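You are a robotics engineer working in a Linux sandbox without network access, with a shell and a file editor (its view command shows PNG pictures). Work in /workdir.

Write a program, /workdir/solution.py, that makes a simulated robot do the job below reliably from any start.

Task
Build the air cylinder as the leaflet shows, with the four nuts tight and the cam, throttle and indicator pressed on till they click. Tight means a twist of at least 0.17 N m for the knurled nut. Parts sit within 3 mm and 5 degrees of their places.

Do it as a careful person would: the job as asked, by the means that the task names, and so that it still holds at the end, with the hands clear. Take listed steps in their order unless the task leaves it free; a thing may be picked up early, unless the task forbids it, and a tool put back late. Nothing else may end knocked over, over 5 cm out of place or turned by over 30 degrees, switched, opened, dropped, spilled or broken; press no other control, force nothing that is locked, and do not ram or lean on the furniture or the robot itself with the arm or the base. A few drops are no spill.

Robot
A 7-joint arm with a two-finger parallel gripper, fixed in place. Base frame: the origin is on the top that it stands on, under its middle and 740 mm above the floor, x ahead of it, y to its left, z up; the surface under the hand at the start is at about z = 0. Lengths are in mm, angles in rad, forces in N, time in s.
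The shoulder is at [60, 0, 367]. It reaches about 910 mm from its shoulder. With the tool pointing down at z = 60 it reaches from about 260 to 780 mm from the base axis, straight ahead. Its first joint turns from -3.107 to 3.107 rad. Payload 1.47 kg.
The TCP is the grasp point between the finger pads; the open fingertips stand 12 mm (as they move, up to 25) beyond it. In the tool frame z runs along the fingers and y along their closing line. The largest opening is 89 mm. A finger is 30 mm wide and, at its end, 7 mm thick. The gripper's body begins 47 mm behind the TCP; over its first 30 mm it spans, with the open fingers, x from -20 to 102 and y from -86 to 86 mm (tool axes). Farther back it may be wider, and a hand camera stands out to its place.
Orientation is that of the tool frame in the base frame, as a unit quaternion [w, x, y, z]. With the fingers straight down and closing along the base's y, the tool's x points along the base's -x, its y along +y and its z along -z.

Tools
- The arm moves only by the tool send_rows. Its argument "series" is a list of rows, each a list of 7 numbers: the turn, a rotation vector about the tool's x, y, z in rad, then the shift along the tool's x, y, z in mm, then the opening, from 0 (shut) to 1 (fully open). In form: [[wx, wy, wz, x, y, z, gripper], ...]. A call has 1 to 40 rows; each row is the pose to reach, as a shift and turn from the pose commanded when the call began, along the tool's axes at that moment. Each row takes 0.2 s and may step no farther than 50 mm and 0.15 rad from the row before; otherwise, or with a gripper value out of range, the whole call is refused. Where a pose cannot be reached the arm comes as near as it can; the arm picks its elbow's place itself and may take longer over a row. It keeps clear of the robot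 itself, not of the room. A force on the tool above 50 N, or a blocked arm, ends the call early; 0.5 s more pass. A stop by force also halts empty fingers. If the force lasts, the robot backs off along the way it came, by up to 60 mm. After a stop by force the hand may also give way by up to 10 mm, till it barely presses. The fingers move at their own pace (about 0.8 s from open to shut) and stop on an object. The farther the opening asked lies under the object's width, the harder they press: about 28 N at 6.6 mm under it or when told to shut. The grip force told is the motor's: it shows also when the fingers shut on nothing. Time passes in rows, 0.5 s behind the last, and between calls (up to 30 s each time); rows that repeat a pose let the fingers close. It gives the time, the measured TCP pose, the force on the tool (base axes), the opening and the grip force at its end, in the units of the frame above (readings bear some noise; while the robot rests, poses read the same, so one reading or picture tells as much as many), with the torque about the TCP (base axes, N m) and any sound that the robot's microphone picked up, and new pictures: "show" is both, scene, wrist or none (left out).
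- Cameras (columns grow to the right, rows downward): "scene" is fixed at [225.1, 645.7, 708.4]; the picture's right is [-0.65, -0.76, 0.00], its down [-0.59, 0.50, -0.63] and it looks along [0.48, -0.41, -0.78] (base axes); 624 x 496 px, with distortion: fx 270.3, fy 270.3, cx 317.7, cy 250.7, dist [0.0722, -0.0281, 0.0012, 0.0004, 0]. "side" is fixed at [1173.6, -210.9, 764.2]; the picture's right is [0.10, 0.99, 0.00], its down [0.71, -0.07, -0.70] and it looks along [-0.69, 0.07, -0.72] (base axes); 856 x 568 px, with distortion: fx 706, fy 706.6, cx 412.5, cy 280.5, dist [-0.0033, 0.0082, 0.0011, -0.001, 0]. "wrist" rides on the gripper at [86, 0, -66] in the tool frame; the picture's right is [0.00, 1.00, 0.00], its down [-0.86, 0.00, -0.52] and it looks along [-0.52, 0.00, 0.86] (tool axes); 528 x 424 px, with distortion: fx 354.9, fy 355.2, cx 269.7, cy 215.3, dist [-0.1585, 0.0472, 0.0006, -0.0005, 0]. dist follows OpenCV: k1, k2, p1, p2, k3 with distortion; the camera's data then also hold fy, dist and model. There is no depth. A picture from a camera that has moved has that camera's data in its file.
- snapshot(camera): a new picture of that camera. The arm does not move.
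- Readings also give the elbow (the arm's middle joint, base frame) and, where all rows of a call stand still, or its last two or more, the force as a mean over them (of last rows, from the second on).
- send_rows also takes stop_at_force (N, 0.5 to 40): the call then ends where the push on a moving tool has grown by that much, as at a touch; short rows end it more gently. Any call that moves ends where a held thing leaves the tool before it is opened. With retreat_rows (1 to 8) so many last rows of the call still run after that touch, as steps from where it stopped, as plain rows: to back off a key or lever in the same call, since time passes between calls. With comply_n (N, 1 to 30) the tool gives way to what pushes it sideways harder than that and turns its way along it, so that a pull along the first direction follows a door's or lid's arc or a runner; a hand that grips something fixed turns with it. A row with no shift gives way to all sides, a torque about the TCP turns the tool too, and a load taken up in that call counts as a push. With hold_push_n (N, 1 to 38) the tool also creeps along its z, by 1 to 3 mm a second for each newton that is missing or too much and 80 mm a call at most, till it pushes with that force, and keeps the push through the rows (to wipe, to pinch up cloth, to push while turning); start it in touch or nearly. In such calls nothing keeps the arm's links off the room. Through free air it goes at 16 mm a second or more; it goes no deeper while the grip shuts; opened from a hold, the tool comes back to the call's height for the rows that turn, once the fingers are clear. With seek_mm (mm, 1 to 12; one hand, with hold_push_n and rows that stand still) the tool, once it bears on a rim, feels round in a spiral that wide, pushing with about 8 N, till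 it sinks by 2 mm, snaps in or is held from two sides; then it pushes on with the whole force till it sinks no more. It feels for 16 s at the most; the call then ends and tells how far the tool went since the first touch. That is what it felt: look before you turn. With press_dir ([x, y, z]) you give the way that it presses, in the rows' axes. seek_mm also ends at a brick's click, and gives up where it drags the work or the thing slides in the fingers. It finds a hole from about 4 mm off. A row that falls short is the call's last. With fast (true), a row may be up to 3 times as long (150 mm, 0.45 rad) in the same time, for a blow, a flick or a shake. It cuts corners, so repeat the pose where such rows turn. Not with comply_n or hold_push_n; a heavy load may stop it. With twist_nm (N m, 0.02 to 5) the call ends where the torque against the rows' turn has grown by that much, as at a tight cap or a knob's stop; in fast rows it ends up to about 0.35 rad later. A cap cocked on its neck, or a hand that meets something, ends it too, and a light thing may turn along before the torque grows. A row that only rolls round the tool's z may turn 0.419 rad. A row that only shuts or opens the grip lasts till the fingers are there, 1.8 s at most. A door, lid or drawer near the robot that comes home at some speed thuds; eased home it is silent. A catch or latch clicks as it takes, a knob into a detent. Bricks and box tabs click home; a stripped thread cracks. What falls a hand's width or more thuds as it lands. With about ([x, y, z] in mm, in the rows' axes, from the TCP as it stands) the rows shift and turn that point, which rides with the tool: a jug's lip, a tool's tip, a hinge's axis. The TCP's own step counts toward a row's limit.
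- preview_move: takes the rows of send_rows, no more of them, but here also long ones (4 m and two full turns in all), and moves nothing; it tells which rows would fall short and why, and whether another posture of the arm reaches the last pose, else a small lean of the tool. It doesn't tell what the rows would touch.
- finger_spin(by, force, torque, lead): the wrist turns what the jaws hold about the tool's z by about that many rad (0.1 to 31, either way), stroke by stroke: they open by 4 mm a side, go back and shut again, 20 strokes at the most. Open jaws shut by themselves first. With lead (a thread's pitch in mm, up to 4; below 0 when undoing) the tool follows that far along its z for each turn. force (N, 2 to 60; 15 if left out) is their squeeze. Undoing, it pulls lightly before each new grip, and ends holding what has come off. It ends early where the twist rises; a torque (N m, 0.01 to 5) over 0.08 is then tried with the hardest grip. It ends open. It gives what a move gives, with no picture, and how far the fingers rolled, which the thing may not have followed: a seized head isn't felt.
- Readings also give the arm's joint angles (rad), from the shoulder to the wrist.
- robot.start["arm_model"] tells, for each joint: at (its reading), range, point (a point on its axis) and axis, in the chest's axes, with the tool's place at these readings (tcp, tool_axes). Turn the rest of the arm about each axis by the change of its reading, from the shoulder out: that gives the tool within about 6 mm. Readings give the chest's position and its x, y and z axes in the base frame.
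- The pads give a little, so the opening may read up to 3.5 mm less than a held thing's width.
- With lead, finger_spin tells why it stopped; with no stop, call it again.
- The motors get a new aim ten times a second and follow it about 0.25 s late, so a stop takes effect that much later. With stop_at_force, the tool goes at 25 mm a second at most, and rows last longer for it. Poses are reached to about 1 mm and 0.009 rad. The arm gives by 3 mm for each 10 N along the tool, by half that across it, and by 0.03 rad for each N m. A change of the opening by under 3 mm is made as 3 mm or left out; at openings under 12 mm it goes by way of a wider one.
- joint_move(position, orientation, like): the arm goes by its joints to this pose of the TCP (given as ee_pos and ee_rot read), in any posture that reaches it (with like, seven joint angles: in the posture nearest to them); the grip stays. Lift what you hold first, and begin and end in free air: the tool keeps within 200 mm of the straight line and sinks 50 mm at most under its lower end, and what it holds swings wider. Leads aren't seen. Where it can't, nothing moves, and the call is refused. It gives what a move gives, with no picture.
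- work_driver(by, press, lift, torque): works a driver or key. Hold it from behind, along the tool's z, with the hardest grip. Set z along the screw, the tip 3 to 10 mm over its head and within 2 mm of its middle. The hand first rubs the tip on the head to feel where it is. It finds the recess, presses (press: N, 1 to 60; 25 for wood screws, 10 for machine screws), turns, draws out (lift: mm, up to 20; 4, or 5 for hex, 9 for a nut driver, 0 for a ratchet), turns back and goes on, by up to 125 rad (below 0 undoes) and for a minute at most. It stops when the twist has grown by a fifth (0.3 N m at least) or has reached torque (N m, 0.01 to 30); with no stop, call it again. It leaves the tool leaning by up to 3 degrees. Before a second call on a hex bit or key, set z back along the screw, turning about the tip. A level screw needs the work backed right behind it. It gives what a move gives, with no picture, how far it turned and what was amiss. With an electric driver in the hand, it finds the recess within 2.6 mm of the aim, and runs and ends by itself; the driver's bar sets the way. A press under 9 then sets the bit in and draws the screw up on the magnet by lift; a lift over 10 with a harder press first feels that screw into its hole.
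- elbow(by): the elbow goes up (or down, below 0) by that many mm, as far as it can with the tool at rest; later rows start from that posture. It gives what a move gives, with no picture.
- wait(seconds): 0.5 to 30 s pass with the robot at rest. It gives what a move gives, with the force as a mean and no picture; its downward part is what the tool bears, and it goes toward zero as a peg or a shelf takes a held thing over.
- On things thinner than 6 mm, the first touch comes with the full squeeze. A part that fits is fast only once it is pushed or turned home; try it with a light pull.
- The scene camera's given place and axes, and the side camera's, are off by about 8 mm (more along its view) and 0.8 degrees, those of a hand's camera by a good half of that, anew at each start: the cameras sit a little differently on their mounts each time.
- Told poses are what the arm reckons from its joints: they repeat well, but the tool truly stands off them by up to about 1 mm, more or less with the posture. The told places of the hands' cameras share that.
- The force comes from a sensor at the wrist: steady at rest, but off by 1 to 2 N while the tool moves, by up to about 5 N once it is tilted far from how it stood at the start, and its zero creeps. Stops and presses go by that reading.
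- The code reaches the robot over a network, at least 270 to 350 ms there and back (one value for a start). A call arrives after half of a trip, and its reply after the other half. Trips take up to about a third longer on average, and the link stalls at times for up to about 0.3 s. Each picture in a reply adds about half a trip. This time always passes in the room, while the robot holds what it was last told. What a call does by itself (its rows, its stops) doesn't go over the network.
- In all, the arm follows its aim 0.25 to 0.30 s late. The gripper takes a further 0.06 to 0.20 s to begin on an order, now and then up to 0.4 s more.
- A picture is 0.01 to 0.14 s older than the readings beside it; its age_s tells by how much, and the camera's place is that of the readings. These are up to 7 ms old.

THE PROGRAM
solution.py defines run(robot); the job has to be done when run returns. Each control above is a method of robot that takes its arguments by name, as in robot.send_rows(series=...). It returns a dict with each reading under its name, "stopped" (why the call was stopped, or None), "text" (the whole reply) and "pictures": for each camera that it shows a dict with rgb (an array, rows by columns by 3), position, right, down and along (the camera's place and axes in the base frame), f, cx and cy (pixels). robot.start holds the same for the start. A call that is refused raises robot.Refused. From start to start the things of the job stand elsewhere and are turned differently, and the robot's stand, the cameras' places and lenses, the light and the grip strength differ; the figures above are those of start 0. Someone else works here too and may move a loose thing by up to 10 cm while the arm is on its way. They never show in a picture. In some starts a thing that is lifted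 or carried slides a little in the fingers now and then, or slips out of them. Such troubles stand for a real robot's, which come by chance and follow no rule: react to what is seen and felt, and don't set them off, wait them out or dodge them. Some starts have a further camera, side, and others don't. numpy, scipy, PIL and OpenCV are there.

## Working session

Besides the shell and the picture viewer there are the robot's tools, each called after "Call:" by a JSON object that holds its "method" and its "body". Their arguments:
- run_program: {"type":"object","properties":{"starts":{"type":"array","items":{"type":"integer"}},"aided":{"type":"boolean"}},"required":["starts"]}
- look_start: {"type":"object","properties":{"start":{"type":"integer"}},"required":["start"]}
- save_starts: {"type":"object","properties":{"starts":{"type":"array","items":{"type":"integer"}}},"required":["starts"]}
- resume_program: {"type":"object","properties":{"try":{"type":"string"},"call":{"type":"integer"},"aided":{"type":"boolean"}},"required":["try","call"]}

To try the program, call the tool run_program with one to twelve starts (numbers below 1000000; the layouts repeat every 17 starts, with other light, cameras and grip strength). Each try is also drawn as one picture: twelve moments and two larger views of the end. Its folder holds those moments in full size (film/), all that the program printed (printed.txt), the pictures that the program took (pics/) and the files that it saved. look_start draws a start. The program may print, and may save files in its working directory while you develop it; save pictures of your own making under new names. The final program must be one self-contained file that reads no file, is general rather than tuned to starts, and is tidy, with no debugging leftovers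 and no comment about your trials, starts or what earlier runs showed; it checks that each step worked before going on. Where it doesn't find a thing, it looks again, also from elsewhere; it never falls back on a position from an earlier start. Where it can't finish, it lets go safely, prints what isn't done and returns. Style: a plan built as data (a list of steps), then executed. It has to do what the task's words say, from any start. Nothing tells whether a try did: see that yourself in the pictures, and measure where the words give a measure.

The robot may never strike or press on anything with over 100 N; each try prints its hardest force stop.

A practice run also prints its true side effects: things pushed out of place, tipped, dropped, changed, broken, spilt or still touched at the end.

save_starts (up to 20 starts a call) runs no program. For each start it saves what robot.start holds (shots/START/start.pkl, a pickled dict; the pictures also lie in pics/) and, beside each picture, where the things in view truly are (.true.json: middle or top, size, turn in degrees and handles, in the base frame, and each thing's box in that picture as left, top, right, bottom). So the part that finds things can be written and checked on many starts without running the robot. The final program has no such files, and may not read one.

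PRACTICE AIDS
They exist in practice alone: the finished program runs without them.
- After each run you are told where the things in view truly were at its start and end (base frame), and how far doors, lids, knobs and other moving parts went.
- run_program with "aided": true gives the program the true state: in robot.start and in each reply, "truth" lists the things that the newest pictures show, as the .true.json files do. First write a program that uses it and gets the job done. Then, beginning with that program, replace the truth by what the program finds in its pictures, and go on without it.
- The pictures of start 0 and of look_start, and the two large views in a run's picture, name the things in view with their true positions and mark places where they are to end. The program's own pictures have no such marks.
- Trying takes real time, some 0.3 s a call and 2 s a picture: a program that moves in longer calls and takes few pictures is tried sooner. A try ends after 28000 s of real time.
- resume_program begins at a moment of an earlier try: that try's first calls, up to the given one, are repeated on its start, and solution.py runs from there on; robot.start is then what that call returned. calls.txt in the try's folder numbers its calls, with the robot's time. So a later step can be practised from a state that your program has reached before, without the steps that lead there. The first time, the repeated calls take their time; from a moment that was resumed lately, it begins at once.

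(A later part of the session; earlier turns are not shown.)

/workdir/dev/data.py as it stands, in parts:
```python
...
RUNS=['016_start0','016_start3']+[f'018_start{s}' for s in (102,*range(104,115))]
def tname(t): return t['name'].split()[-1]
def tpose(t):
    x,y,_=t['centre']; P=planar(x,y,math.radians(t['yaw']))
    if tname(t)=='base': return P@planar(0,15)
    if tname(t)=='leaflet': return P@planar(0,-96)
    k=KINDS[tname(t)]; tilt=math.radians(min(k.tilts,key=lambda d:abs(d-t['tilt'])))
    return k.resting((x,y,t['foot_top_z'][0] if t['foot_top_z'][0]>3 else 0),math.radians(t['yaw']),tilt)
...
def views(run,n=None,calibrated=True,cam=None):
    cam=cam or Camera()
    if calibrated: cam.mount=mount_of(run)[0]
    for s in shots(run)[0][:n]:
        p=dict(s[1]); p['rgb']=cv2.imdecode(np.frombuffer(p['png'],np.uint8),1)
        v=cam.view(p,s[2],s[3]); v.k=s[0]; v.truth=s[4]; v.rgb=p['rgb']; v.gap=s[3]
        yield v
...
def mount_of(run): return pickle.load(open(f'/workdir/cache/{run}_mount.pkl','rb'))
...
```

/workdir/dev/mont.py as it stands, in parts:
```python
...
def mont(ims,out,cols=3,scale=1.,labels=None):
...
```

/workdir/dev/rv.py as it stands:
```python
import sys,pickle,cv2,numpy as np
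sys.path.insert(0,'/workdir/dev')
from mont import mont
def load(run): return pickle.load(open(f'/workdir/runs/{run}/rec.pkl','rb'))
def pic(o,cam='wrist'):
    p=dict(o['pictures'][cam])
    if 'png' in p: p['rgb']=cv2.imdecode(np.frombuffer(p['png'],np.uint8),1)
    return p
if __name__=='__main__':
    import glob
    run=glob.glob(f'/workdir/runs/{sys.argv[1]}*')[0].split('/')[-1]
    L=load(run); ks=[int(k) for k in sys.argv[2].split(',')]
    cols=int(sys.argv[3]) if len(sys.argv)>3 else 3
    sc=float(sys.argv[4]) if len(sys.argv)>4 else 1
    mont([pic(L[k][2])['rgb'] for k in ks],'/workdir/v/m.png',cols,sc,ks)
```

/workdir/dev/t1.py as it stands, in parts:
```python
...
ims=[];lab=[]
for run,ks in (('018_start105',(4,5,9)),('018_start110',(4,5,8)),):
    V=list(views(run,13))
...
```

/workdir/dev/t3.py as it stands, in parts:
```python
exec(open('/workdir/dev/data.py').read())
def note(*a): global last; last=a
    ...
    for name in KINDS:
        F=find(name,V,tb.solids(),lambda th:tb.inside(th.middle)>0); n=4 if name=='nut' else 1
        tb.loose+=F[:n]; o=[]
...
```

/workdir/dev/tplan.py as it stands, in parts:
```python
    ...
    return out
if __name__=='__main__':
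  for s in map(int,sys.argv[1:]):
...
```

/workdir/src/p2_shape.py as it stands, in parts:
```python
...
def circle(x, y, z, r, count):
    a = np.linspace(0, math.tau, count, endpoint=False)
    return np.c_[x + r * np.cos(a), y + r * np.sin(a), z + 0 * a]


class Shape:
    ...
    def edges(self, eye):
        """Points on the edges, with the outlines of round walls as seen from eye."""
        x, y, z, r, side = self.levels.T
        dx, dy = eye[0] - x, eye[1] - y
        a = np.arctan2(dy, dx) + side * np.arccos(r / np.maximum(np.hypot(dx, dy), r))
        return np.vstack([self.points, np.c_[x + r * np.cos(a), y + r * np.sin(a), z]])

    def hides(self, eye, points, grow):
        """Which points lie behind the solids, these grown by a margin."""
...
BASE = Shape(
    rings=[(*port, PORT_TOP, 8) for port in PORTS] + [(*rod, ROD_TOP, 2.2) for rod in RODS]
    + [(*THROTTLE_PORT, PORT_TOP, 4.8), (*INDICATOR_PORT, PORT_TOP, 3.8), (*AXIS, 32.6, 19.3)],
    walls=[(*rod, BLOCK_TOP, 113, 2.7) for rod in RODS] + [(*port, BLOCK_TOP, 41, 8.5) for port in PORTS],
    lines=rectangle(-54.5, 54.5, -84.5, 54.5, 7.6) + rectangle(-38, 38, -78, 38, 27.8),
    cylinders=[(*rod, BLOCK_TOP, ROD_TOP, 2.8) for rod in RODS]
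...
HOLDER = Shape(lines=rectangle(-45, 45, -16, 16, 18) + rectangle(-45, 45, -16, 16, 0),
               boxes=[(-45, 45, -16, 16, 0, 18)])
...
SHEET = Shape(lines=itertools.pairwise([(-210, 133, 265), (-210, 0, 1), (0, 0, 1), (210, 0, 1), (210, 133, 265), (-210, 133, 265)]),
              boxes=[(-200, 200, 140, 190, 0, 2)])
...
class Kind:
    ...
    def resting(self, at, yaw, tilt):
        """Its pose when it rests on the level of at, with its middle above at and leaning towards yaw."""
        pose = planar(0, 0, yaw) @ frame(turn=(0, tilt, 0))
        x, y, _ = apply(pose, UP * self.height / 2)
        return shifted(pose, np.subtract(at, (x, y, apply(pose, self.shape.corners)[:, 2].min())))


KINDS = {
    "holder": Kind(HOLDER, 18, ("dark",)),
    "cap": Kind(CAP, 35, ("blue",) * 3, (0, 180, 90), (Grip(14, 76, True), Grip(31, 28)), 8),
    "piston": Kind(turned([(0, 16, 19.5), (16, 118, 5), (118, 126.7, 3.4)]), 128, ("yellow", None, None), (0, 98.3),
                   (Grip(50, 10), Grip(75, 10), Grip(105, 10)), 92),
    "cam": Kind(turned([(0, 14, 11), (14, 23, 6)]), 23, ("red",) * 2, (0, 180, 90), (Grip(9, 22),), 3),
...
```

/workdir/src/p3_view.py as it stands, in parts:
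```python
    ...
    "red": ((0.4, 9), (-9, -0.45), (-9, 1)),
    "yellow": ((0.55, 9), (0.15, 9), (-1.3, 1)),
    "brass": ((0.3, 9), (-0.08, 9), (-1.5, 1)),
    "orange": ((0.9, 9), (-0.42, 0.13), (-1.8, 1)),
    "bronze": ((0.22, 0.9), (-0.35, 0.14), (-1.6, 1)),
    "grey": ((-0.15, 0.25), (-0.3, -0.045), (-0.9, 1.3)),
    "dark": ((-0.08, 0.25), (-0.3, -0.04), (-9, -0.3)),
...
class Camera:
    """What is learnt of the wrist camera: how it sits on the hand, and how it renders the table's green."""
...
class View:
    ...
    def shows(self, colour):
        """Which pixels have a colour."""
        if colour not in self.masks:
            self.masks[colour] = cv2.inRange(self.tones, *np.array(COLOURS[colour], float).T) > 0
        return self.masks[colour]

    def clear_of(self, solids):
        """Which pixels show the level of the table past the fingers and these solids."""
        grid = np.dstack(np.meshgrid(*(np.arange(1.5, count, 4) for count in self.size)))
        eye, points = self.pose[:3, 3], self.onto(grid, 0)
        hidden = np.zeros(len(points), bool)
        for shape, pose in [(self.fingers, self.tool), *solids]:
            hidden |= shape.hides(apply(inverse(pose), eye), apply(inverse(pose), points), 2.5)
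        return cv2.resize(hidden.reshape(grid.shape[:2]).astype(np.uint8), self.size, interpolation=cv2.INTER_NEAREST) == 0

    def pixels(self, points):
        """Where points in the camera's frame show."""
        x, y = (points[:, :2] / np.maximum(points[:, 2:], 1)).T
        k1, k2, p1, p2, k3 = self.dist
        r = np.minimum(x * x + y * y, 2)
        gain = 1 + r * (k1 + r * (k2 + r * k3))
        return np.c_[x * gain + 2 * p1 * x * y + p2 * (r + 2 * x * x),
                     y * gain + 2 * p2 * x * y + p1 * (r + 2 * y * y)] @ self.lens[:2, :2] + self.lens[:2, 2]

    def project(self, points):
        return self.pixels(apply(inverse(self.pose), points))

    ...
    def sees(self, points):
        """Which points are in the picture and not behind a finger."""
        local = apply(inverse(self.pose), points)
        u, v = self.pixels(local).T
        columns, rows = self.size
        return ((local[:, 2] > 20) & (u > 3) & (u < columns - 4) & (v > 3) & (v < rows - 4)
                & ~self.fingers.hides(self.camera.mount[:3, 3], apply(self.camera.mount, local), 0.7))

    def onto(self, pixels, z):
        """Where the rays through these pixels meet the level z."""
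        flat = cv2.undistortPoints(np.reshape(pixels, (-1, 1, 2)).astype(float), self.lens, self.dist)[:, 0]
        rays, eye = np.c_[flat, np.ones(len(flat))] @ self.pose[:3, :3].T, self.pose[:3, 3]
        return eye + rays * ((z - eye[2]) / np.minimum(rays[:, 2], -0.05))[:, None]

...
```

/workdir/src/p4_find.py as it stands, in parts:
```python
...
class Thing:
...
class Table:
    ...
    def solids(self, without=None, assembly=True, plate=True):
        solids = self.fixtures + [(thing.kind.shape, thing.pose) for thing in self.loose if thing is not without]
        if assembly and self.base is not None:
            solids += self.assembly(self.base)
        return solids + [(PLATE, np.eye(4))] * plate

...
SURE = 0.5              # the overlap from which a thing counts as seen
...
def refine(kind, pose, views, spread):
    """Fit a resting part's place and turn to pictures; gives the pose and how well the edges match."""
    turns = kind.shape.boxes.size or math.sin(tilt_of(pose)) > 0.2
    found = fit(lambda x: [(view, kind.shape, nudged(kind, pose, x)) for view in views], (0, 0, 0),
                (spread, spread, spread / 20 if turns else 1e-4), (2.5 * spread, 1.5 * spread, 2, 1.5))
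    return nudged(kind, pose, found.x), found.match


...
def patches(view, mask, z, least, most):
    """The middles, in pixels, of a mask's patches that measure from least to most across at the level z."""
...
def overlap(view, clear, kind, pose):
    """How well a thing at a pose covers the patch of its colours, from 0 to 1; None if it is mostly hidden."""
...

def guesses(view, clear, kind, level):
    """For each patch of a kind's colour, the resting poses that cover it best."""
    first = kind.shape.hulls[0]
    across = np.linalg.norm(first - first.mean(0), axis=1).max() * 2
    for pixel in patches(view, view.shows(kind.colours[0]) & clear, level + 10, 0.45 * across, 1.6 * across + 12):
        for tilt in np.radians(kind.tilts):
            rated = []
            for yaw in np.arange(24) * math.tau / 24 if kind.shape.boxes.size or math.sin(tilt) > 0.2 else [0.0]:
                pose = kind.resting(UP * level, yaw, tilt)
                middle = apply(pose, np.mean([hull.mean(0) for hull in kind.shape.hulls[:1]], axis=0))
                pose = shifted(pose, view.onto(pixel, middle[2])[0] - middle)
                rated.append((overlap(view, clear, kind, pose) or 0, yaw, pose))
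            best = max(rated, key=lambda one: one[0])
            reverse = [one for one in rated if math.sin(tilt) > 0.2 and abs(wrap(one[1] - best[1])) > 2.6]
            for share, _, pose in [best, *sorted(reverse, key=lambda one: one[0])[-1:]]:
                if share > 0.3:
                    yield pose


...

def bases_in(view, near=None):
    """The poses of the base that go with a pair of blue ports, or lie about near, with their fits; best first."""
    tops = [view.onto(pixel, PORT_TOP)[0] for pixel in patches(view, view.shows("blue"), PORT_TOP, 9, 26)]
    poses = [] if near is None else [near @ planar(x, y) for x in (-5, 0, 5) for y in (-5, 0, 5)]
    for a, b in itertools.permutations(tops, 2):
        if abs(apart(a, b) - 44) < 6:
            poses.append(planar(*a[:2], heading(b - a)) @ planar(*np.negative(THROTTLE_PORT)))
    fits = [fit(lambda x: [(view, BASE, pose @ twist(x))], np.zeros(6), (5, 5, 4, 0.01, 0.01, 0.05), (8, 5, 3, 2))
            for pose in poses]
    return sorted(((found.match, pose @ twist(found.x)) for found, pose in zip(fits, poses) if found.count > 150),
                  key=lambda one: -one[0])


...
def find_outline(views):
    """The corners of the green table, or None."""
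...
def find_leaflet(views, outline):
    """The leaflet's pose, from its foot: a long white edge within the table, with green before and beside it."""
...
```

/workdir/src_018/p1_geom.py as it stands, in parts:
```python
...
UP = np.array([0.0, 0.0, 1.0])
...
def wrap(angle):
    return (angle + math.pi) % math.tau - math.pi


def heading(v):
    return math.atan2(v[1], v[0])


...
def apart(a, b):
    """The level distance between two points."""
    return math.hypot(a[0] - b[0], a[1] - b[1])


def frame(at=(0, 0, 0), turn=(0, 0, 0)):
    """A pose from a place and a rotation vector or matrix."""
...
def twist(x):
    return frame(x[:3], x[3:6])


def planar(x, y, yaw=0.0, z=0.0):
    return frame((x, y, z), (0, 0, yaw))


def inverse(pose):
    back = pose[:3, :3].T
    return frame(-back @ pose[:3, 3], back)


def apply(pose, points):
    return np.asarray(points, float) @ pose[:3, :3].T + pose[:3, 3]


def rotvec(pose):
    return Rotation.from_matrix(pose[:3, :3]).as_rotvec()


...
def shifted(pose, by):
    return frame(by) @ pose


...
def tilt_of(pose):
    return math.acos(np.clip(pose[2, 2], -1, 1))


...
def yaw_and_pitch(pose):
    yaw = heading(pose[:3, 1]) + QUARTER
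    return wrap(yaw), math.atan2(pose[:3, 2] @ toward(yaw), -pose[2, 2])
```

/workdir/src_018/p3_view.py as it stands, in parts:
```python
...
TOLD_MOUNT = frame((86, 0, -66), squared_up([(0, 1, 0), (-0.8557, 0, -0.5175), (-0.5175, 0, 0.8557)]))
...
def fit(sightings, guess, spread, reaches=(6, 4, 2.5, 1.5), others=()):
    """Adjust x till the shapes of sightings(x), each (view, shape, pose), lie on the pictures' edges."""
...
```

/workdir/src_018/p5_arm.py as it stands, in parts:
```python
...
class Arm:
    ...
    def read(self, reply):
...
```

```bash
cd /workdir && python - <<'E'
p='/workdir/src/p3_view.py'; s=open(p).read()
old=s[s.index('    def clear_of(self, solids):'):s.index('    def pixels(self, points):')]
new='''    def clear_of(self, solids):
        """Which pixels show the level of the table past the fingers and these solids."""
        grid = np.dstack(np.meshgrid(*(np.arange(1.5, count, 4) for count in self.size)))
        eye, points = self.pose[:3, 3], self.onto(grid, 0)
        hidden = np.zeros(len(points), bool)
        for shape, pose in [(self.fingers, self.tool), *solids]:
            key = shape, pose.tobytes(), eye.tobytes()
            if key not in self.masks:
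                self.masks[key] = shape.hides(apply(inverse(pose), eye), apply(inverse(pose), points), 2.5)
            hidden |= self.masks[key]
        return cv2.resize(hidden.reshape(grid.shape[:2]).view(np.uint8), self.size, interpolation=cv2.INTER_NEAREST) == 0

'''
s=s.replace(old,new)
s=s.replace('"grey": ((-0.15, 0.25), (-0.3, -0.045), (-0.9, 1.3))','"grey": ((-0.15, 0.25), (-0.3, -0.045), (-9, 1.3))').replace('"orange": ((0.9, 9), (-0.42, 0.13), (-1.8, 1))','"orange": ((0.75, 9), (-0.42, 0.13), (-9, 1))').replace('"yellow": ((0.55, 9), (0.15, 9), (-1.3, 1))','"yellow": ((0.45, 9), (0.1, 9), (-9, 1))')
open(p,'w').write(s)
p='/workdir/src/p2_shape.py'; s=open(p).read()
s=s.replace('Kind(HOLDER, 18, ("dark",))','Kind(HOLDER, 18, ("grey",))')
open(p,'w').write(s)
p='/workdir/src/p4_find.py'; s=open(p).read()
old=s[s.index('def guesses'):s.index('def bases_in')]
new='''def guesses(view, clear, name, tilts, level, fits):
    """For each patch of a kind's colour, the resting poses that cover it best."""
    kind = KINDS[name]
    coloured = np.vstack([hull for hull, colour in zip(kind.shape.hulls, kind.colours) if colour == kind.colours[0]])
    centre = (coloured.min(0) + coloured.max(0)) / 2
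    across = 2 * np.linalg.norm(coloured - centre, axis=1).max()
    for pixel in patches(view, view.shows(kind.colours[0]) & clear, level + 10, 0.45 * across, 1.4 * across + 12):
        for tilt in np.radians(tilts):
            lying, rated = math.sin(tilt) > 0.2, []
            for yaw in np.arange(24) * math.tau / 24 if lying or kind.shape.boxes.size else [0.0]:
                pose = kind.resting(UP * level, yaw, tilt)
                middle = apply(pose, centre)
                pose = shifted(pose, view.onto(pixel, middle[2])[0] - middle)
                if fits(Thing(name, pose)):
                    rated.append((overlap(view, clear, kind, pose) or 0, yaw, pose))
            rated.sort(key=lambda one: -one[0])
            reverse = [one for one in rated if lying and abs(wrap(one[1] - rated[0][1])) > 2.6]
            yield from (pose for share, _, pose in rated[:1] + reverse[:1] if share > 0.35)


def find(name, views, solids, fits, tilts=None, levels=(0,)):
    """The things of a kind that show past these solids, the surest first; fits tells where one can be."""
    kind, clears, found = KINDS[name], [view.clear_of(solids) for view in views], []
    for (view, clear), level in itertools.product(zip(views, clears), levels):
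        for pose in guesses(view, clear, name, tilts or kind.tilts, level, fits):
            pose, _ = refine(kind, pose, [view], 2.0)
            shares = {other: overlap(other, mask, kind, pose) for other, mask in zip(views, clears)}
            shares = {other: share for other, share in shares.items() if share is not None}
            if shares and np.mean(list(shares.values())) > SURE:
                pose, match = refine(kind, pose, list(shares), 1.5)
                usual = abs(tilt_of(pose) - math.radians(kind.tilts[0])) < 0.1
                merit = np.mean(list(shares.values())) + 0.5 * match + 0.05 * usual - 0.15 / len(shares)
                found.append((merit, Thing(name, pose), np.mean(list(shares.values())), match, len(shares)))
    things = []
    for merit, thing, *rest in sorted(found, key=lambda one: -one[0]):
        if all(apart(thing.middle, other.middle) > 18 for other in things):
            things.append(thing); thing.info = (merit, *rest)
    return things


'''
s=s.replace(old,new)
open(p,'w').write(s)
E
sed -i 's/lambda th:tb.inside(th.middle)>0)/lambda th:tb.inside(th.middle)>0,KINDS[name].tilts[:1])/' dev/t3.py; python dev/t3.py
```

```text
rt0 leaf [1. 1.] 0.77 1.5s 11.2s | hold 0.78/0.88/5 0.60/0.56/5(e20 a0) | cap 0.92/0.92/3 0.50/0.26/4(e29 a0) | pist 0.88/0.70/9 | cam 0.80/0.79/4 | slee 0.66/0.89/7 | barr 0.90/0.70/3 | indi 0.66/0.65/6 | thro 0.75/0.67/8 0.77/0.21/1(e689 a-117) | bush 0.89/0.84/6 | spri 0.88/0.59/8 | nut 0.85/0.81/7 0.80/0.79/6 0.76/0.84/7 0.76/0.76/5 0.81/0.24/1(e250 a0)
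rt3 leaf [1. 3.] 0.79 1.4s 11.4s | hold 0.74/0.92/9 0.51/0.24/8(e331 a0) | cap 0.94/0.89/4 | pist 0.83/0.74/5 | cam 0.83/0.65/8 | slee 0.65/0.94/3 | barr 0.68/0.88/6 | indi 0.78/0.63/8 | thro 0.80/0.69/6 | bush 0.79/0.81/7 | spri 0.89/0.70/8 | nut 0.84/0.87/8 0.75/0.90/7 0.66/0.86/5 0.63/0.82/7
102 leaf [0. 2.] 0.76 1.3s 12.0s | hold 0.78/0.80/5 | cap 0.91/0.88/3(e3 a0) | pist 0.89/0.61/9 | cam 0.82/0.69/5 | slee 0.68/0.81/6 | barr 0.90/0.65/2(e3 a0) | indi 0.68/0.68/6 | thro 0.77/0.64/8 | bush 0.87/0.68/7 | spri 0.88/0.63/8 | nut 0.79/0.74/6 0.77/0.77/5 0.73/0.76/8 0.73/0.74/5
104 leaf [-1.  3.] 0.81 1.2s 12.1s | hold 0.80/0.79/6 0.56/0.43/7(e29 a0) | cap 0.94/0.89/5 | pist 0.61/0.77/5 | cam 0.86/0.69/8 | slee 0.70/0.92/8 | barr 0.76/0.87/5 | indi 0.74/0.59/7 | thro 0.78/0.64/6 0.80/0.46/2(e982 a105) | bush 0.83/0.89/3(e3 a0) | spri 0.87/0.67/8 0.50/0.14/2(e708 a0) | nut 0.82/0.86/9 0.78/0.91/7 0.76/0.90/9 0.74/0.88/8 0.52/0.37/2(e508 a0)
105 leaf [0. 2.] 0.82 1.4s 13.2s | hold 0.73/0.88/9 | cap 0.95/0.87/4 | pist 0.80/0.80/4 | cam 0.81/0.69/8 | slee 0.58/0.94/4 | barr 0.62/0.89/6 | indi 0.73/0.65/8 | thro 0.80/0.69/6 | bush 0.56/0.80/7 | spri 0.89/0.64/8 | nut 0.81/0.83/8 0.73/0.89/7 0.60/0.90/5 0.61/0.82/7
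106 leaf [-1.  3.] 0.91 1.7s 14.7s | hold 0.69/0.95/6 0.51/0.30/4(e172 a0) | cap 0.89/0.90/4 0.57/0.26/4(e19 a0) | pist 0.73/0.82/3 | cam 0.85/0.70/10 | slee 0.60/0.94/3 | barr 0.91/0.77/7 | indi 0.73/0.65/6 | thro 0.80/0.64/6 0.73/0.24/1(e329 a-56) | bush 0.90/0.82/7 | spri 0.90/0.62/4 | nut 0.77/0.89/9 0.74/0.92/7 0.74/0.86/5 0.64/0.93/8
107 leaf [1. 1.] 0.84 1.6s 13.4s | hold 0.75/0.96/4(e3 a0) 0.60/0.41/6(e246 a0) | cap 0.94/0.81/6(e3 a0) 0.55/0.20/8(e22 a0) | pist 0.85/0.75/6 | cam 0.74/0.65/9 | slee 0.75/0.86/7 | barr 0.90/0.70/3(e4 a0) | indi 0.67/0.59/5(e3 a-0) | thro 0.78/0.62/6 | bush 0.90/0.73/8 | spri 0.89/0.59/7 | nut 0.79/0.80/9(e3 a0) 0.77/0.76/8 0.72/0.68/7(e3 a0) 0.61/0.86/7
108 leaf [-0. -0.] 0.49 1.5s 14.5s | hold 0.86/0.90/4 0.63/0.53/3(e638 a0) | cap 0.94/0.91/4 | pist 0.74/0.72/8 | cam 0.82/0.74/9 | slee 0.61/0.91/4 | barr 0.92/0.75/5 0.54/0.07/5(e24 a0) | indi 0.72/0.61/7 | thro 0.78/0.68/5 | bush 0.79/0.83/9 | spri 0.83/0.69/3 0.54/0.27/3(e627 a0) | nut 0.82/0.84/8 0.79/0.84/10 0.78/0.83/9 0.70/0.87/8
109 leaf [1. 2.] 0.91 1.7s 14.3s | hold 0.69/0.78/6 0.56/0.52/6(e23 a0) | cap 0.89/0.84/1 0.55/0.30/3(e26 a0) | pist 0.66/0.74/7 | cam 0.79/0.62/6 | slee 0.74/0.83/7 | barr 0.79/0.59/8 | indi 0.76/0.51/7 | thro 0.81/0.62/9 0.89/0.05/1(e444 a104) | bush 0.91/0.77/2 | spri 0.91/0.49/6 | nut 0.79/0.79/5 0.73/0.82/9 0.67/0.85/8 0.70/0.75/5
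110 leaf [-6.  8.] 0.48 1.5s 13.2s | hold !0.77/0.59/7(e9 a0) | cap !0.85/0.57/3(e12 a0) | pist !0.61/0.59/5(e7 a0) | cam !0.79/0.71/6(e8 a0) | slee !0.66/0.59/5(e12 a0) | barr !0.88/0.61/4(e11 a0) | indi !0.71/0.51/9(e7 a2) | thro !0.78/0.64/4(e11 a3) | bush !0.51/0.60/8(e4 a0) | spri !0.86/0.57/7(e5 a0) 0.51/0.18/4(e579 a0) | nut !0.83/0.62/9(e5 a0) !0.76/0.68/9(e4 a0) !0.70/0.66/7(e6 a0) 0.71/0.62/8(e3 a0)
111 leaf [1. 2.] 0.8 1.5s 14.5s | hold 0.81/0.83/5 0.50/0.27/8(e366 a0) | cap 0.92/0.90/4 0.61/0.31/4(e19 a0) | pist 0.83/0.75/5 | cam 0.83/0.73/9 | slee 0.75/0.94/8 | barr 0.87/0.70/2 | indi 0.73/0.53/7 | thro 0.84/0.70/7 | bush 0.89/0.82/7 | spri 0.89/0.62/8 | nut 0.86/0.87/10 0.85/0.81/11 0.82/0.84/6 0.75/0.85/5
112 leaf [1. 3.] 0.83 1.4s 11.6s | hold 0.74/0.80/8 0.55/0.47/9(e21 a0) | cap 0.92/0.88/2 | pist 0.80/0.70/4 | cam 0.78/0.58/7 | slee 0.67/0.79/4 | barr 0.85/0.59/2 0.63/0.16/3(e19 a0) | indi 0.72/0.46/7 | thro 0.79/0.61/7 0.57/0.06/1(e602 a-83) | bush 0.87/0.85/3 | spri 0.85/0.50/5 0.62/0.02/2(e915 a0) | nut 0.79/0.71/6 0.76/0.74/6 0.72/0.73/8 0.69/0.69/5
113 leaf [13. -1.] 0.43 1.6s 7.0s | hold 0.81/0.82/4 | cap 0.91/0.90/4 0.57/0.23/6(e23 a0) | pist 0.78/0.79/5 | cam 0.71/0.85/4 | slee 0.65/0.93/5 | barr 0.89/0.80/5 | indi 0.63/0.63/4 | thro 0.82/0.71/4 0.87/0.27/1(e295 a-175) | bush 0.62/0.83/6 | spri 0.88/0.64/5 | nut 0.72/0.89/7 0.65/0.91/4 0.57/0.96/3 !0.65/0.25/1(e8 a0)
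114 leaf [1. 1.] 0.63 1.6s 12.6s | hold 0.82/0.70/8 0.69/0.50/2(e619 a0) | cap 0.94/0.83/4(e3 a0) | pist 0.77/0.86/2(e3 a0) | cam 0.82/0.50/6 | slee 0.76/0.63/6 | barr 0.90/0.57/6 | indi !0.71/0.53/5(e4 a-3) | thro 0.78/0.49/8 | bush 0.80/0.57/6(e3 a0) | spri 0.89/0.67/3(e3 a0) | nut 0.76/0.68/9 0.67/0.71/5(e3 a0) 0.66/0.68/7 0.64/0.67/5
```

```bash
cd /workdir && cat > dev/t4.py <<'E'
exec(open('/workdir/dev/data.py').read())
def draw(v,items,im=None):
    im=v.rgb.copy() if im is None else im
    for sh,P in items:
        eye=v.pose[:3,3]; oe=apply(inverse(P),eye); own=sh.edges(oe); pts=apply(P,own); ok=v.sees(pts)&~sh.hides(oe,own,-0.3)
        for u in v.project(pts[ok]): cv2.circle(im,tuple(np.rint(u*16).astype(int)),8,(255,0,255),-1,cv2.LINE_AA,4)
    return im
if __name__=='__main__':
    run='018_start110'; V=list(views(run,12,False)); tb=next(tpose(t) for v in V for t in v.truth if tname(t)=='base'); ims=[]
    for v in V[7:]:
        B=bases_in(v,tb); d=inverse(tb)@B[0][1]; print(v.k,[round(b[0],2) for b in B],d[:3,3],np.degrees(rotvec(d)),v.tool[:3,3],yaw_and_pitch(v.tool)); ims.append(draw(v,[(BASE,B[0][1])]))
    mont(ims,'v/m.png',3,1)
E
python dev/t4.py
```

```text
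18 [0.68, 0.68, 0.68, 0.66, 0.63, 0.63, 0.63, 0.63, 0.62, 0.49, 0.19] [-1.52  2.1  -8.12] [ 0.96  0.79 -0.36] [451.39  63.46 329.85] (2.183793923373784, 0.0019919666873511486)
20 [0.7, 0.7, 0.69, 0.48, 0.46, 0.44, 0.36, 0.36, 0.31, 0.23, 0.18] [-1.15 -1.08 -1.52] [ 0.01  0.32 -0.32] [516.68  82.63 183.8 ] (0.7864185021284049, -0.24610324747671766)
22 [0.68, 0.63, 0.63, 0.55, 0.54, 0.47, 0.46, 0.44, 0.41, 0.39, 0.19] [-1.5  -2.51 -3.73] [0.11 0.03 0.04] [450.32  34.56 198.84] (0.0868853753838934, 0.40236539537270305)
24 [0.85, 0.85, 0.85, 0.85, 0.84, 0.84, 0.84, 0.42, 0.29, 0.27, 0.21] [-1.86  0.25 -1.34] [ 0.43  0.38 -0.38] [524.3   -0.18 183.6 ] (-0.6090785381659538, -0.2473764518968031)
26 [0.74, 0.74, 0.67, 0.59, 0.58, 0.5, 0.4, 0.38, 0.34, 0.34, 0.23] [-1.03  1.43 -1.13] [ 0.5   0.1  -0.26] [456.91   5.48 195.63] (-2.0107910285993817, 0.0013971554447209764)
```

View /workdir/v/m.png

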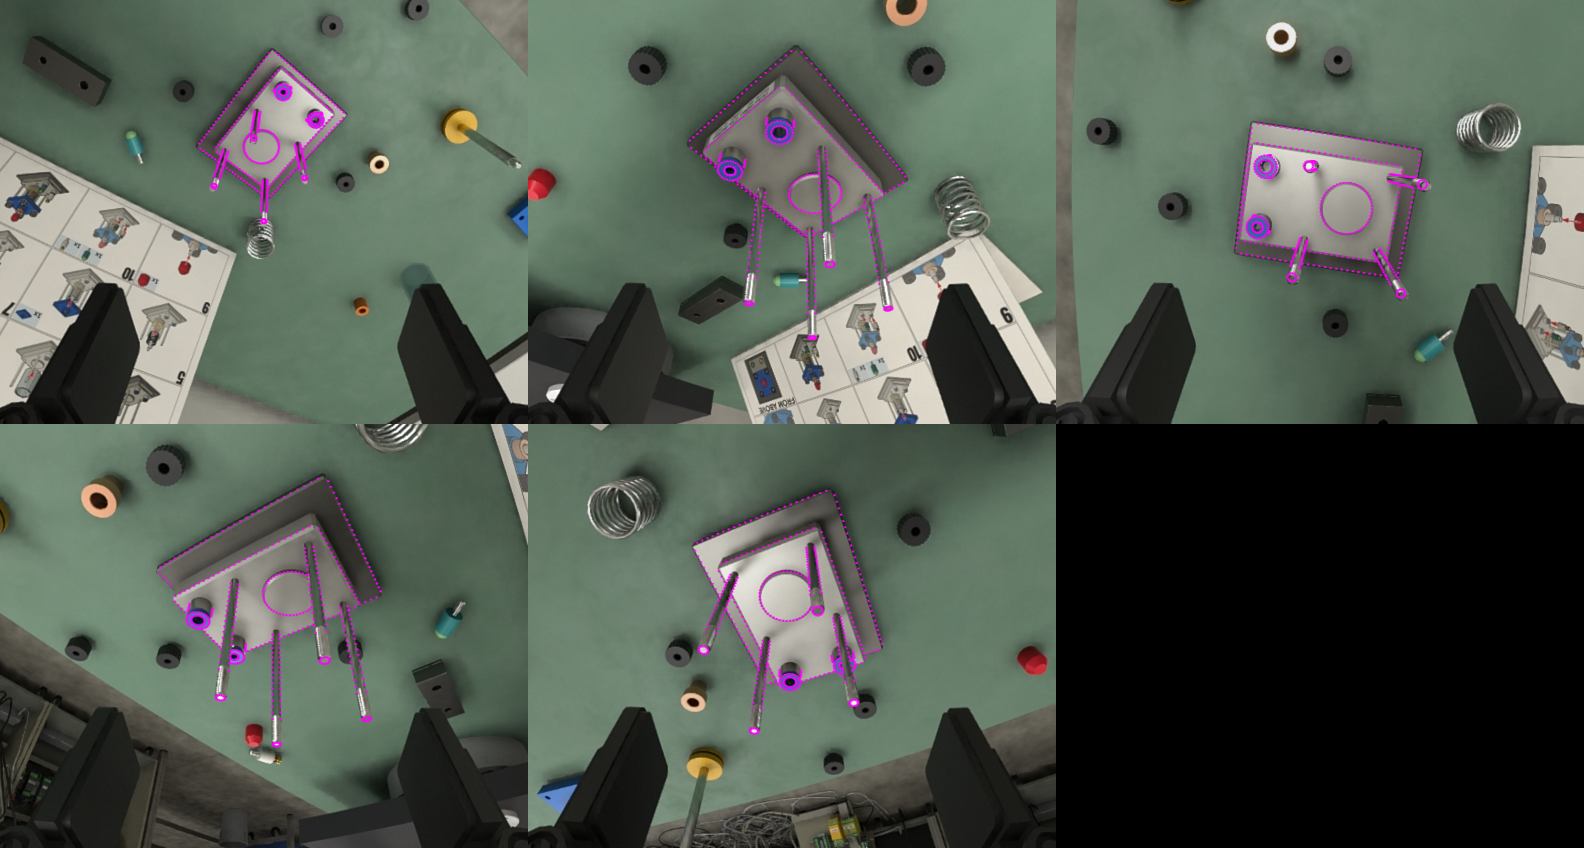

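```bash
cd /workdir && cat > dev/t5.py <<'E'
exec(open('/workdir/dev/data.py').read())
def calib(cam,far,close,base,leaf,rot,useleaf):
    cam.mount=TOLD_MOUNT
    sightings=[(v,inverse(v.pose)@B[0][1]) for v in close for B in [bases_in(v,base)] if B and B[0][0]>0.45]
    marks = np.array([(0, 0, 30), (30, 30, 120), (-30, -30, 120), (30, -60, 40), (-50, 50, 0)])
    spread = np.array([5, 5, 8, rot,rot,rot, 20, 20, 0.1,20,20,0.1])
    def misses(x):
        return np.r_[np.ravel([apply(view.tool @ TOLD_MOUNT @ twist(x[:6]) @ seen, marks) - apply(base @ planar(*x[6:9]), marks) for view, seen in sightings]), x / spread]
    rough = least_squares(misses, np.zeros(12), loss="soft_l1")
    cam.mount=TOLD_MOUNT@twist(rough.x[:6])
    if useleaf: leaf=leaf@planar(*fit(lambda x:[(v,SHEET,leaf@planar(*x)) for v in far],(0,0,0),(10,10,.04),(10,6,3,2)).x)
    def drawn(x):
        cam.mount = TOLD_MOUNT @ twist(x[:6])
        return [(view, BASE, base @ planar(*x[6:9])) for view in far + close]+[(v,SHEET,leaf@planar(*x[9:])) for v in (far if useleaf else [])]
    found=fit(drawn,rough.x,spread,(5,3,2,1.5)); drawn(found.x)
    return found,base@planar(*found.x[6:9])
res={}
for run in RUNS:
    cam=Camera(); n=mount_of(run)[2]; V=list(views(run,60,False,cam)); far,close=V[:7],V[7:7+n]
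    base=max((b for v in far for b in bases_in(v)),key=lambda e:e[0])[1]; base=planar(*base[:2,3],heading(base[:3,0]))
    leaf=find_leaflet(far,find_outline(far)); out=[]
    for var in ((0.01,0),(0.002,0),(0.01,1),(0.002,1)):
        f,b=calib(cam,far,close,base,leaf,*var); E=[[],[]]
        for v in V:
            for t in v.truth:
                if tname(t) in('nut','sleeve','cam','bush') and t['foot_top_z'][0]<1 and t['tilt']<2 and v.sees(np.array([t['centre']],float)).all():
                    d=np.linalg.norm(t['centre']-v.pose[:3,3])
                    if v in far or d<230:
                        P,m=refine(KINDS[tname(t)],tpose(t),[v],3)
                        if m>0.6: E[v in far].append(apart(P[:3,3],t['centre']))
        e=[np.mean(x) for x in E]; res.setdefault(var,[]).append(e)
        out.append(f'{np.degrees(f.x[3:6]).round(1)} m{f.match:.2f} near {e[0]:.2f} far {e[1]:.2f}')
    print(run[-3:],' | '.join(out),flush=True)
for k,v in res.items(): print(k,np.mean(v,0),np.max(v,0))
E
python dev/t5.py
```

```text
rt0 [-0.2 -0.2  0. ] m0.71 near 0.99 far 1.47 | [-0.2 -0.2  0. ] m0.71 near 1.00 far 1.47 | [-0.2 -0.2 -0. ] m0.71 near 1.00 far 1.48 | [-0.2 -0.2 -0. ] m0.71 near 1.01 far 1.49
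rt3 [-0.2  0.1  0.3] m0.73 near 0.85 far 1.18 | [-0.2  0.1  0.3] m0.73 near 0.85 far 1.18 | [-0.2  0.1  0.2] m0.73 near 0.88 far 1.23 | [-0.2  0.1  0.2] m0.73 near 0.88 far 1.23
102 [ 0.3 -0.1  0.1] m0.70 near 1.77 far 1.17 | [ 0.3 -0.1  0.1] m0.70 near 1.78 far 1.18 | [ 0.3 -0.1  0.1] m0.71 near 1.76 far 1.08 | [ 0.2 -0.1  0.1] m0.71 near 1.76 far 1.08
104 [0.  0.5 0.1] m0.65 near 0.96 far 1.20 | [0.  0.5 0.1] m0.65 near 0.96 far 1.21 | [0.  0.5 0.1] m0.66 near 0.94 far 1.19 | [0.  0.5 0.1] m0.66 near 0.95 far 1.18
105 [-0.3  0.5  0.3] m0.72 near 0.53 far 0.68 | [-0.3  0.5  0.3] m0.72 near 0.52 far 0.68 | [-0.2  0.5  0.3] m0.72 near 0.52 far 0.66 | [-0.2  0.5  0.3] m0.72 near 0.51 far 0.66
106 [ 0.1  0.1 -0.3] m0.74 near 0.65 far 0.98 | [ 0.1  0.1 -0.3] m0.74 near 0.65 far 0.97 | [ 0.1  0.1 -0.3] m0.75 near 0.66 far 1.00 | [ 0.1  0.1 -0.3] m0.75 near 0.66 far 0.98
107 [0.6 0.2 0.3] m0.74 near 1.16 far 2.36 | [0.6 0.2 0.3] m0.74 near 1.16 far 2.36 | [0.6 0.2 0.3] m0.74 near 1.17 far 2.36 | [0.6 0.2 0.3] m0.74 near 1.17 far 2.33
108 [-0.2 -0.   0.2] m0.69 near 0.68 far 1.21 | [-0.2 -0.   0.2] m0.69 near 0.68 far 1.19 | [-0.1 -0.   0.1] m0.67 near 0.72 far 1.14 | [-0.1  0.   0.1] m0.67 near 0.72 far 1.15
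109 [-0.4 -0.2  0. ] m0.62 near 0.80 far 0.58 | [-0.4 -0.2  0. ] m0.62 near 0.82 far 0.55 | [-0.4 -0.2  0. ] m0.63 near 0.81 far 0.59 | [-0.4 -0.2  0. ] m0.63 near 0.80 far 0.56
110 [-0.4  1.6 -1.5] m0.61 near 2.54 far 4.90 | [-0.5  0.5 -0.6] m0.57 near 1.47 far 3.17 | [-0.3  1.4 -1.4] m0.60 near 2.39 far 4.48 | [-0.4  0.6 -0.6] m0.57 near 1.34 far 3.14
111 [ 0.3 -0.  -0. ] m0.71 near 0.66 far 0.67 | [ 0.3 -0.  -0. ] m0.71 near 0.66 far 0.67 | [ 0.3 -0.  -0.1] m0.71 near 0.64 far 0.55 | [ 0.3 -0.  -0.1] m0.71 near 0.64 far 0.55
112 [-0.4 -0.2  0.3] m0.65 near 0.93 far 1.01 | [-0.4 -0.2  0.3] m0.66 near 0.95 far 0.99 | [-0.4 -0.2  0.3] m0.66 near 0.94 far 0.99 | [-0.4 -0.2  0.3] m0.67 near 0.94 far 0.98
113 [-0.1 -0.4 -0.3] m0.70 near 0.91 far 0.75 | [-0.1 -0.4 -0.3] m0.70 near 0.91 far 0.79 | [-0.  -0.4 -0.3] m0.67 near 0.98 far 0.68 | [-0.  -0.4 -0.3] m0.68 near 0.99 far 0.68
114 [-0.3  0.4 -0.3] m0.63 near 0.75 far 2.66 | [-0.3  0.3 -0.3] m0.63 near 0.78 far 2.61 | [-0.3  0.3 -0.3] m0.63 near 0.82 far 2.53 | [-0.3  0.3 -0.3] m0.63 near 0.89 far 2.45
(0.01, 0) [1.01 1.49] [2.54 4.9 ]
(0.002, 0) [0.94 1.36] [1.78 3.17]
(0.01, 1) [1.02 1.43] [2.39 4.48]
(0.002, 1) [0.95 1.32] [1.76 3.14]
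```

```bash
cd /workdir && cat > dev/t6.py <<'E'
exec(open('/workdir/dev/data.py').read())
for run in ('018_start110','018_start114'):
    cam=Camera(); V=list(views(run,12,False,cam)); tb=next(tpose(t) for v in V for t in v.truth if tname(t)=='base'); L=load(run)
    for v,o in zip(V,cam.offsets):
        f=max((fit(lambda x:[(v,BASE,tb@planar(*x))],(dx,dy,0),(8,8,.05),(8,5,3,2)) for dx in(-5,0,5) for dy in(-5,0,5)),key=lambda f:f.match)
        r=L[v.k-1][2]; w,x,y,z=r['ee_rot']; R=frame((0,0,0),Rotation.from_quat([x,y,z,w]).as_matrix())
        print(v.k,f.count,round(f.match,2),tb[:2,:2]@f.x[:2],round(math.degrees(f.x[2]),2),'off',o,'rot',np.degrees(rotvec(inverse(R)@v.tool)),'age',L[v.k][2]['pictures']['wrist'].get('age_s'),'yaw',np.round(yaw_and_pitch(v.tool),2),r['joint angles'])
E
python dev/t6.py
```

```text
4 531 0.61 [ 1.75 -4.28] -0.26 off [ 2.05 -0.68 -0.78] rot [ 0.07 -0.   -0.08] age 0.039 yaw [-2.71 -0.12] [-0.661, -0.541, 0.445, 2.068, 0.3, 1.482, 2.429]
6 508 0.65 [ 2.19 -4.57] -0.6 off [ 1.15 -0.26 -1.13] rot [0.06 0.1  0.11] age 0.032 yaw [-1.8  -0.12] [-0.469, -0.424, 0.295, 2.0, 0.236, 1.546, 1.593]
8 433 0.69 [ 3.84 -4.8 ] 0.25 off [ 0.74 -0.55 -1.18] rot [-0.02 -0.01  0.16] age 0.032 yaw [-0.9  -0.12] [-0.314, -0.323, 0.201, 1.908, 0.15, 1.634, 0.777]
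10 229 0.69 [ 5.18 -2.4 ] -0.42 off [ 0.5  -0.72 -0.97] rot [ 0.03 -0.01  0.18] age 0.032 yaw [ 0.   -0.12] [-0.178, -0.279, 0.148, 1.864, 0.033, 1.676, -0.04]
12 183 0.66 [3.84 0.09] -2.49 off [ 1.07 -1.27 -0.77] rot [-0.01  0.07  0.11] age 0.035 yaw [ 0.9  -0.12] [-0.045, -0.316, 0.087, 1.909, -0.066, 1.627, -0.866]
14 345 0.73 [0.4  0.38] -0.59 off [ 1.05 -1.49 -0.54] rot [0.04 0.09 0.16] age 0.042 yaw [ 1.8  -0.12] [0.054, -0.403, 0.019, 2.005, -0.112, 1.52, -1.721]
16 533 0.67 [-0.38 -1.75] -0.62 off [ 1.54 -1.8  -0.57] rot [-0.01  0.03 -0.03] age 0.042 yaw [ 2.7  -0.12] [0.236, -0.478, -0.147, 2.077, -0.131, 1.44, -2.581]
18 527 0.49 [ 0.46 -0.67] 0.62 off [ 1.42 -0.85 -1.33] rot [-0.18 -0.04  0.11] age 0.046 yaw [2.18 0.  ] [0.213, -0.239, -0.049, 2.285, -0.012, 1.1, -2.012]
20 500 0.62 [1.61 1.94] -0.32 off [ 1.47 -0.98 -0.94] rot [-0.04  0.06 -0.03] age 0.056 yaw [ 0.79 -0.25] [0.288, 0.33, -0.058, 2.028, -0.133, 1.0, -0.469]
22 531 0.61 [1.39 1.75] -0.38 off [ 0.39 -0.65 -0.99] rot [ 0.02 -0.04 -0.05] age 0.056 yaw [0.09 0.4 ] [0.094, -0.183, -0.007, 2.847, -0.005, 0.075, 0.007]
24 451 0.67 [ 2.29 -0.35] -0.42 off [ 0.88 -0.54 -0.97] rot [-0.1  -0.01 -0.04] age 0.052 yaw [-0.61 -0.25] [-0.108, 0.328, 0.054, 2.03, 0.136, 0.998, 0.469]
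26 476 0.63 [ 0.58 -1.5 ] -0.18 off [ 1.51 -0.38 -0.58] rot [-0.06  0.12  0.05] age 0.045 yaw [-2.01  0.  ] [0.08, -0.023, -0.065, 2.487, -0.005, 0.674, 2.032]
4 92 0.65 [-3.51  2.26] -0.61 off [-0.95  1.64 -0.84] rot [-0.06 -0.11  0.04] age 0.042 yaw [-2.7  -0.12] [-0.496, -0.506, 0.332, 2.07, 0.229, 1.461, 2.492]
6 0 0.0 [-3.21  6.3 ] 0.0 off [-1.22  1.52 -1.03] rot [ 0.11 -0.11  0.11] age 0.029 yaw [-1.81 -0.12] [-0.318, -0.405, 0.178, 1.998, 0.192, 1.538, 1.642]
8 8 0.88 [ 2.26 -1.75] -0.22 off [-1.35  1.15 -0.92] rot [0.06 0.   0.18] age 0.049 yaw [-0.9  -0.12] [-0.173, -0.316, 0.087, 1.909, 0.117, 1.63, 0.81]
10 509 0.66 [2.15 2.07] -0.44 off [-1.21  0.53 -0.78] rot [0.06 0.11 0.2 ] age 0.023 yaw [-0.01 -0.12] [-0.045, -0.278, 0.037, 1.866, 0.01, 1.674, -0.009]
12 527 0.64 [1.43 5.26] -0.45 off [-0.95  0.17 -0.59] rot [0.1  0.12 0.21] age 0.044 yaw [ 0.9  -0.12] [0.08, -0.316, -0.016, 1.909, -0.093, 1.627, -0.841]
14 519 0.66 [-1.11  5.53] -0.32 off [-0.94  0.62 -0.73] rot [-0.11  0.16  0.2 ] age 0.031 yaw [ 1.79 -0.12] [0.223, -0.408, -0.108, 2.007, -0.162, 1.527, -1.67]
16 531 0.66 [-3.96  4.78] -0.34 off [-0.62  0.66 -0.79] rot [-0.13  0.09  0.22] age 0.031 yaw [ 2.7  -0.12] [0.4, -0.497, -0.264, 2.079, -0.194, 1.445, -2.524]
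18 520 0.57 [0.24 2.64] -0.43 off [-1.16  0.33 -1.06] rot [-0.03  0.07  0.02] age 0.03 yaw [1.67 0.  ] [0.129, -0.147, -0.494, 2.606, -0.11, 0.672, -1.941]
20 481 0.49 [3.14 0.26] -0.4 off [-1.62  0.78 -0.9 ] rot [0.08 0.1  0.05] age 0.052 yaw [ 0.27 -0.25] [0.175, 0.257, -0.464, 2.171, -0.028, 0.953, -0.536]
22 531 0.63 [ 2.72 -2.88] -0.44 off [-1.31  0.68 -0.87] rot [ 0.1  -0.09  0.09] age 0.024 yaw [-0.43  0.4 ] [-0.264, -0.311, -0.281, 2.948, -0.408, 0.103, 0.281]
24 493 0.58 [ 1.93 -4.88] -0.43 off [-1.76  1.5  -0.94] rot [ 0.06 -0.08  0.09] age 0.048 yaw [-1.13 -0.25] [-0.265, 0.246, -0.335, 2.162, 0.251, 0.981, 0.368]
26 524 0.63 [-2.71 -2.01] -0.35 off [-0.46  1.68 -0.88] rot [-0.1  -0.07  0.09] age 0.028 yaw [-2.54  0.  ] [-0.164, -0.14, -0.356, 2.606, -0.082, 0.67, 2.089]
```

```bash
cd /workdir && cat > dev/t7.py <<'E'
exec(open('/workdir/dev/data.py').read())
def lean(v,t,mode):
    T=v.tool0; at=T[:3,3]; az=heading(at-(60,0,0)) if mode>=2 else 0
    piv=apply(T,(0,0,-150)) if mode==3 else at
    v.tool=frame(piv,planar(0,0,az)[:3,:3]@(t[0],t[1],0))@frame(-piv)@T
def calib(cam,far,close,base,rot,mode):
    cam.mount=TOLD_MOUNT
    for v in far+close: v.tool=v.tool0
    sightings=[(v,inverse(v.pose)@B[0][1]) for v in close for B in [bases_in(v,base)] if B and B[0][0]>0.45]
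    marks = np.array([(0, 0, 30), (30, 30, 120), (-30, -30, 120), (30, -60, 40), (-50, 50, 0)])
    t=0.004 if mode else 1e-6
    spread = np.array([5, 5, 8, rot,rot,rot, 20, 20, 0.1,t,t])
    def misses(x):
        return np.r_[np.ravel([apply(view.tool @ TOLD_MOUNT @ twist(x[:6]) @ seen, marks) - apply(base @ planar(*x[6:9]), marks) for view, seen in sightings]), x / spread]
    rough = least_squares(misses, np.zeros(11), loss="soft_l1")
    def drawn(x):
        cam.mount = TOLD_MOUNT @ twist(x[:6])
        for v in far+close: lean(v,x[9:],mode)
        return [(view, BASE, base @ planar(*x[6:9])) for view in far + close]
    found=fit(drawn,rough.x,spread,(5,3,2,1.5)); drawn(found.x)
    return found,base@planar(*found.x[6:9])
res={}
for run in RUNS:
    cam=Camera(); n=mount_of(run)[2]; V=list(views(run,60,False,cam)); far,close=V[:7],V[7:7+n]
    for v in V: v.tool0=v.tool
    base=max((b for v in far for b in bases_in(v)),key=lambda e:e[0])[1]; base=planar(*base[:2,3],heading(base[:3,0])); out=[]
    for var in ((0.003,1),(0.003,2),(0.003,3)):
        f,b=calib(cam,far,close,base,*var); E=[[],[]]
        for v in V:
            lean(v,f.x[9:],var[1])
            for t in v.truth:
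                if tname(t) in('nut','sleeve','cam','bush') and t['foot_top_z'][0]<1 and t['tilt']<2 and v.sees(np.array([t['centre']],float)).all():
                    d=np.linalg.norm(t['centre']-v.pose[:3,3])
                    if v in far or d<230:
                        P,m=refine(KINDS[tname(t)],tpose(t),[v],3)
                        if m>0.6: E[v in far].append(apart(P[:3,3],t['centre']))
        e=[np.mean(x) for x in E]; res.setdefault(var,[]).append(e+[f.match])
        out.append(f'{np.degrees(f.x[3:6]).round(1)} {np.degrees(f.x[9:]).round(2)} m{f.match:.2f} near {e[0]:.2f} far {e[1]:.2f}')
    print(run[-3:],' | '.join(out),flush=True)
for k,v in res.items(): print(k,np.mean(v,0),np.max(v,0))
E
python dev/t7.py
```

```text
rt0 [-0.2 -0.2 -0. ] [-0.05  0.02] m0.70 near 0.94 far 1.14 | [-0.2 -0.2  0. ] [-0.04  0.  ] m0.70 near 0.91 far 1.22 | [-0.2 -0.2  0. ] [-0.04 -0.  ] m0.71 near 0.81 far 1.17
rt3 [-0.2 -0.   0.4] [-0.09 -0.14] m0.73 near 0.71 far 0.66 | [-0.2  0.   0.3] [-0.04 -0.07] m0.73 near 0.77 far 0.68 | [-0.2  0.   0.3] [-0.04 -0.04] m0.73 near 0.71 far 0.70
102 [ 0.1 -0.2  0.1] [ 0.23 -0.05] m0.72 near 1.88 far 2.15 | [ 0.1 -0.2  0.1] [ 0.22 -0.15] m0.74 near 1.82 far 2.11 | [ 0.1 -0.2  0.1] [ 0.18 -0.13] m0.73 near 2.23 far 2.30
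104 [-0.   0.4  0.2] [ 0.07 -0.1 ] m0.66 near 0.87 far 1.35 | [-0.   0.4  0.2] [ 0.06 -0.08] m0.66 near 0.93 far 1.29 | [-0.   0.4  0.2] [ 0.05 -0.09] m0.67 near 0.79 far 1.49
105 [-0.2  0.4  0.4] [-0.06 -0.06] m0.72 near 0.48 far 0.86 | [-0.2  0.5  0.3] [-0.    0.05] m0.71 near 0.55 far 0.73 | [-0.2  0.5  0.3] [0.01 0.04] m0.71 near 0.57 far 0.77
106 [ 0.1  0.1 -0.3] [-0.   -0.04] m0.75 near 0.61 far 0.65 | [ 0.1  0.1 -0.3] [-0.01 -0.03] m0.75 near 0.65 far 1.02 | [ 0.1  0.1 -0.3] [-0.01 -0.01] m0.75 near 0.65 far 0.70
107 [0.6 0.4 0.2] [-0.05  0.17] m0.74 near 1.00 far 1.38 | [0.6 0.5 0. ] [-0.02  0.31] m0.74 near 0.70 far 0.71 | [0.6 0.5 0.1] [0.   0.25] m0.74 near 0.64 far 0.62
108 [-0.2  0.2  0. ] [-0.11 -0.21] m0.70 near 0.59 far 1.39 | [-0.2  0.2  0.1] [-0.09 -0.19] m0.70 near 0.66 far 1.36 | [-0.2  0.1  0.1] [-0.06 -0.16] m0.70 near 0.56 far 1.45
109 [-0.4 -0.1  0. ] [0.1  0.04] m0.64 near 0.93 far 0.90 | [-0.4 -0.2  0.1] [ 0.07 -0.11] m0.64 near 0.75 far 0.89 | [-0.4 -0.2  0.2] [ 0.04 -0.12] m0.64 near 0.56 far 1.09
110 [-0.3  0.8 -0.6] [0.43 0.2 ] m0.64 near 2.20 far 2.16 | [-0.3  0.7 -0.6] [0.4 0.2] m0.65 near 1.88 far 1.89 | [-0.4  0.7 -0.5] [0.38 0.19] m0.64 near 2.76 far 2.49
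111 [ 0.3  0.1 -0.1] [-0.03  0.05] m0.71 near 0.70 far 0.84 | [ 0.3  0.  -0. ] [-0.01  0.03] m0.71 near 0.67 far 0.74 | [ 0.3  0.  -0. ] [-0.    0.02] m0.71 near 0.70 far 0.71
112 [-0.4 -0.3  0.4] [-0.06 -0.1 ] m0.66 near 0.77 far 0.97 | [-0.4 -0.3  0.4] [-0.07 -0.08] m0.66 near 0.73 far 0.84 | [-0.4 -0.3  0.4] [-0.06 -0.05] m0.66 near 0.64 far 0.81
113 [-0.1 -0.3 -0.4] [-0.17 -0.1 ] m0.72 near 0.88 far 1.29 | [-0.1 -0.3 -0.3] [-0.14 -0.06] m0.72 near 0.81 far 0.91 | [-0.1 -0.4 -0.3] [-0.13 -0.05] m0.72 near 0.66 far 1.00
114 [-0.2  0.1 -0.1] [-0.36 -0.17] m0.71 near 1.59 far 1.82 | [-0.2  0.  -0. ] [-0.39 -0.15] m0.70 near 1.74 far 1.92 | [-0.2  0.   0. ] [-0.38 -0.09] m0.71 near 2.68 far 2.55
(0.003, 1) [1.01 1.25 0.7 ] [2.2  2.16 0.75]
(0.003, 2) [0.97 1.17 0.7 ] [1.88 2.11 0.75]
(0.003, 3) [1.07 1.27 0.7 ] [2.76 2.55 0.75]
```

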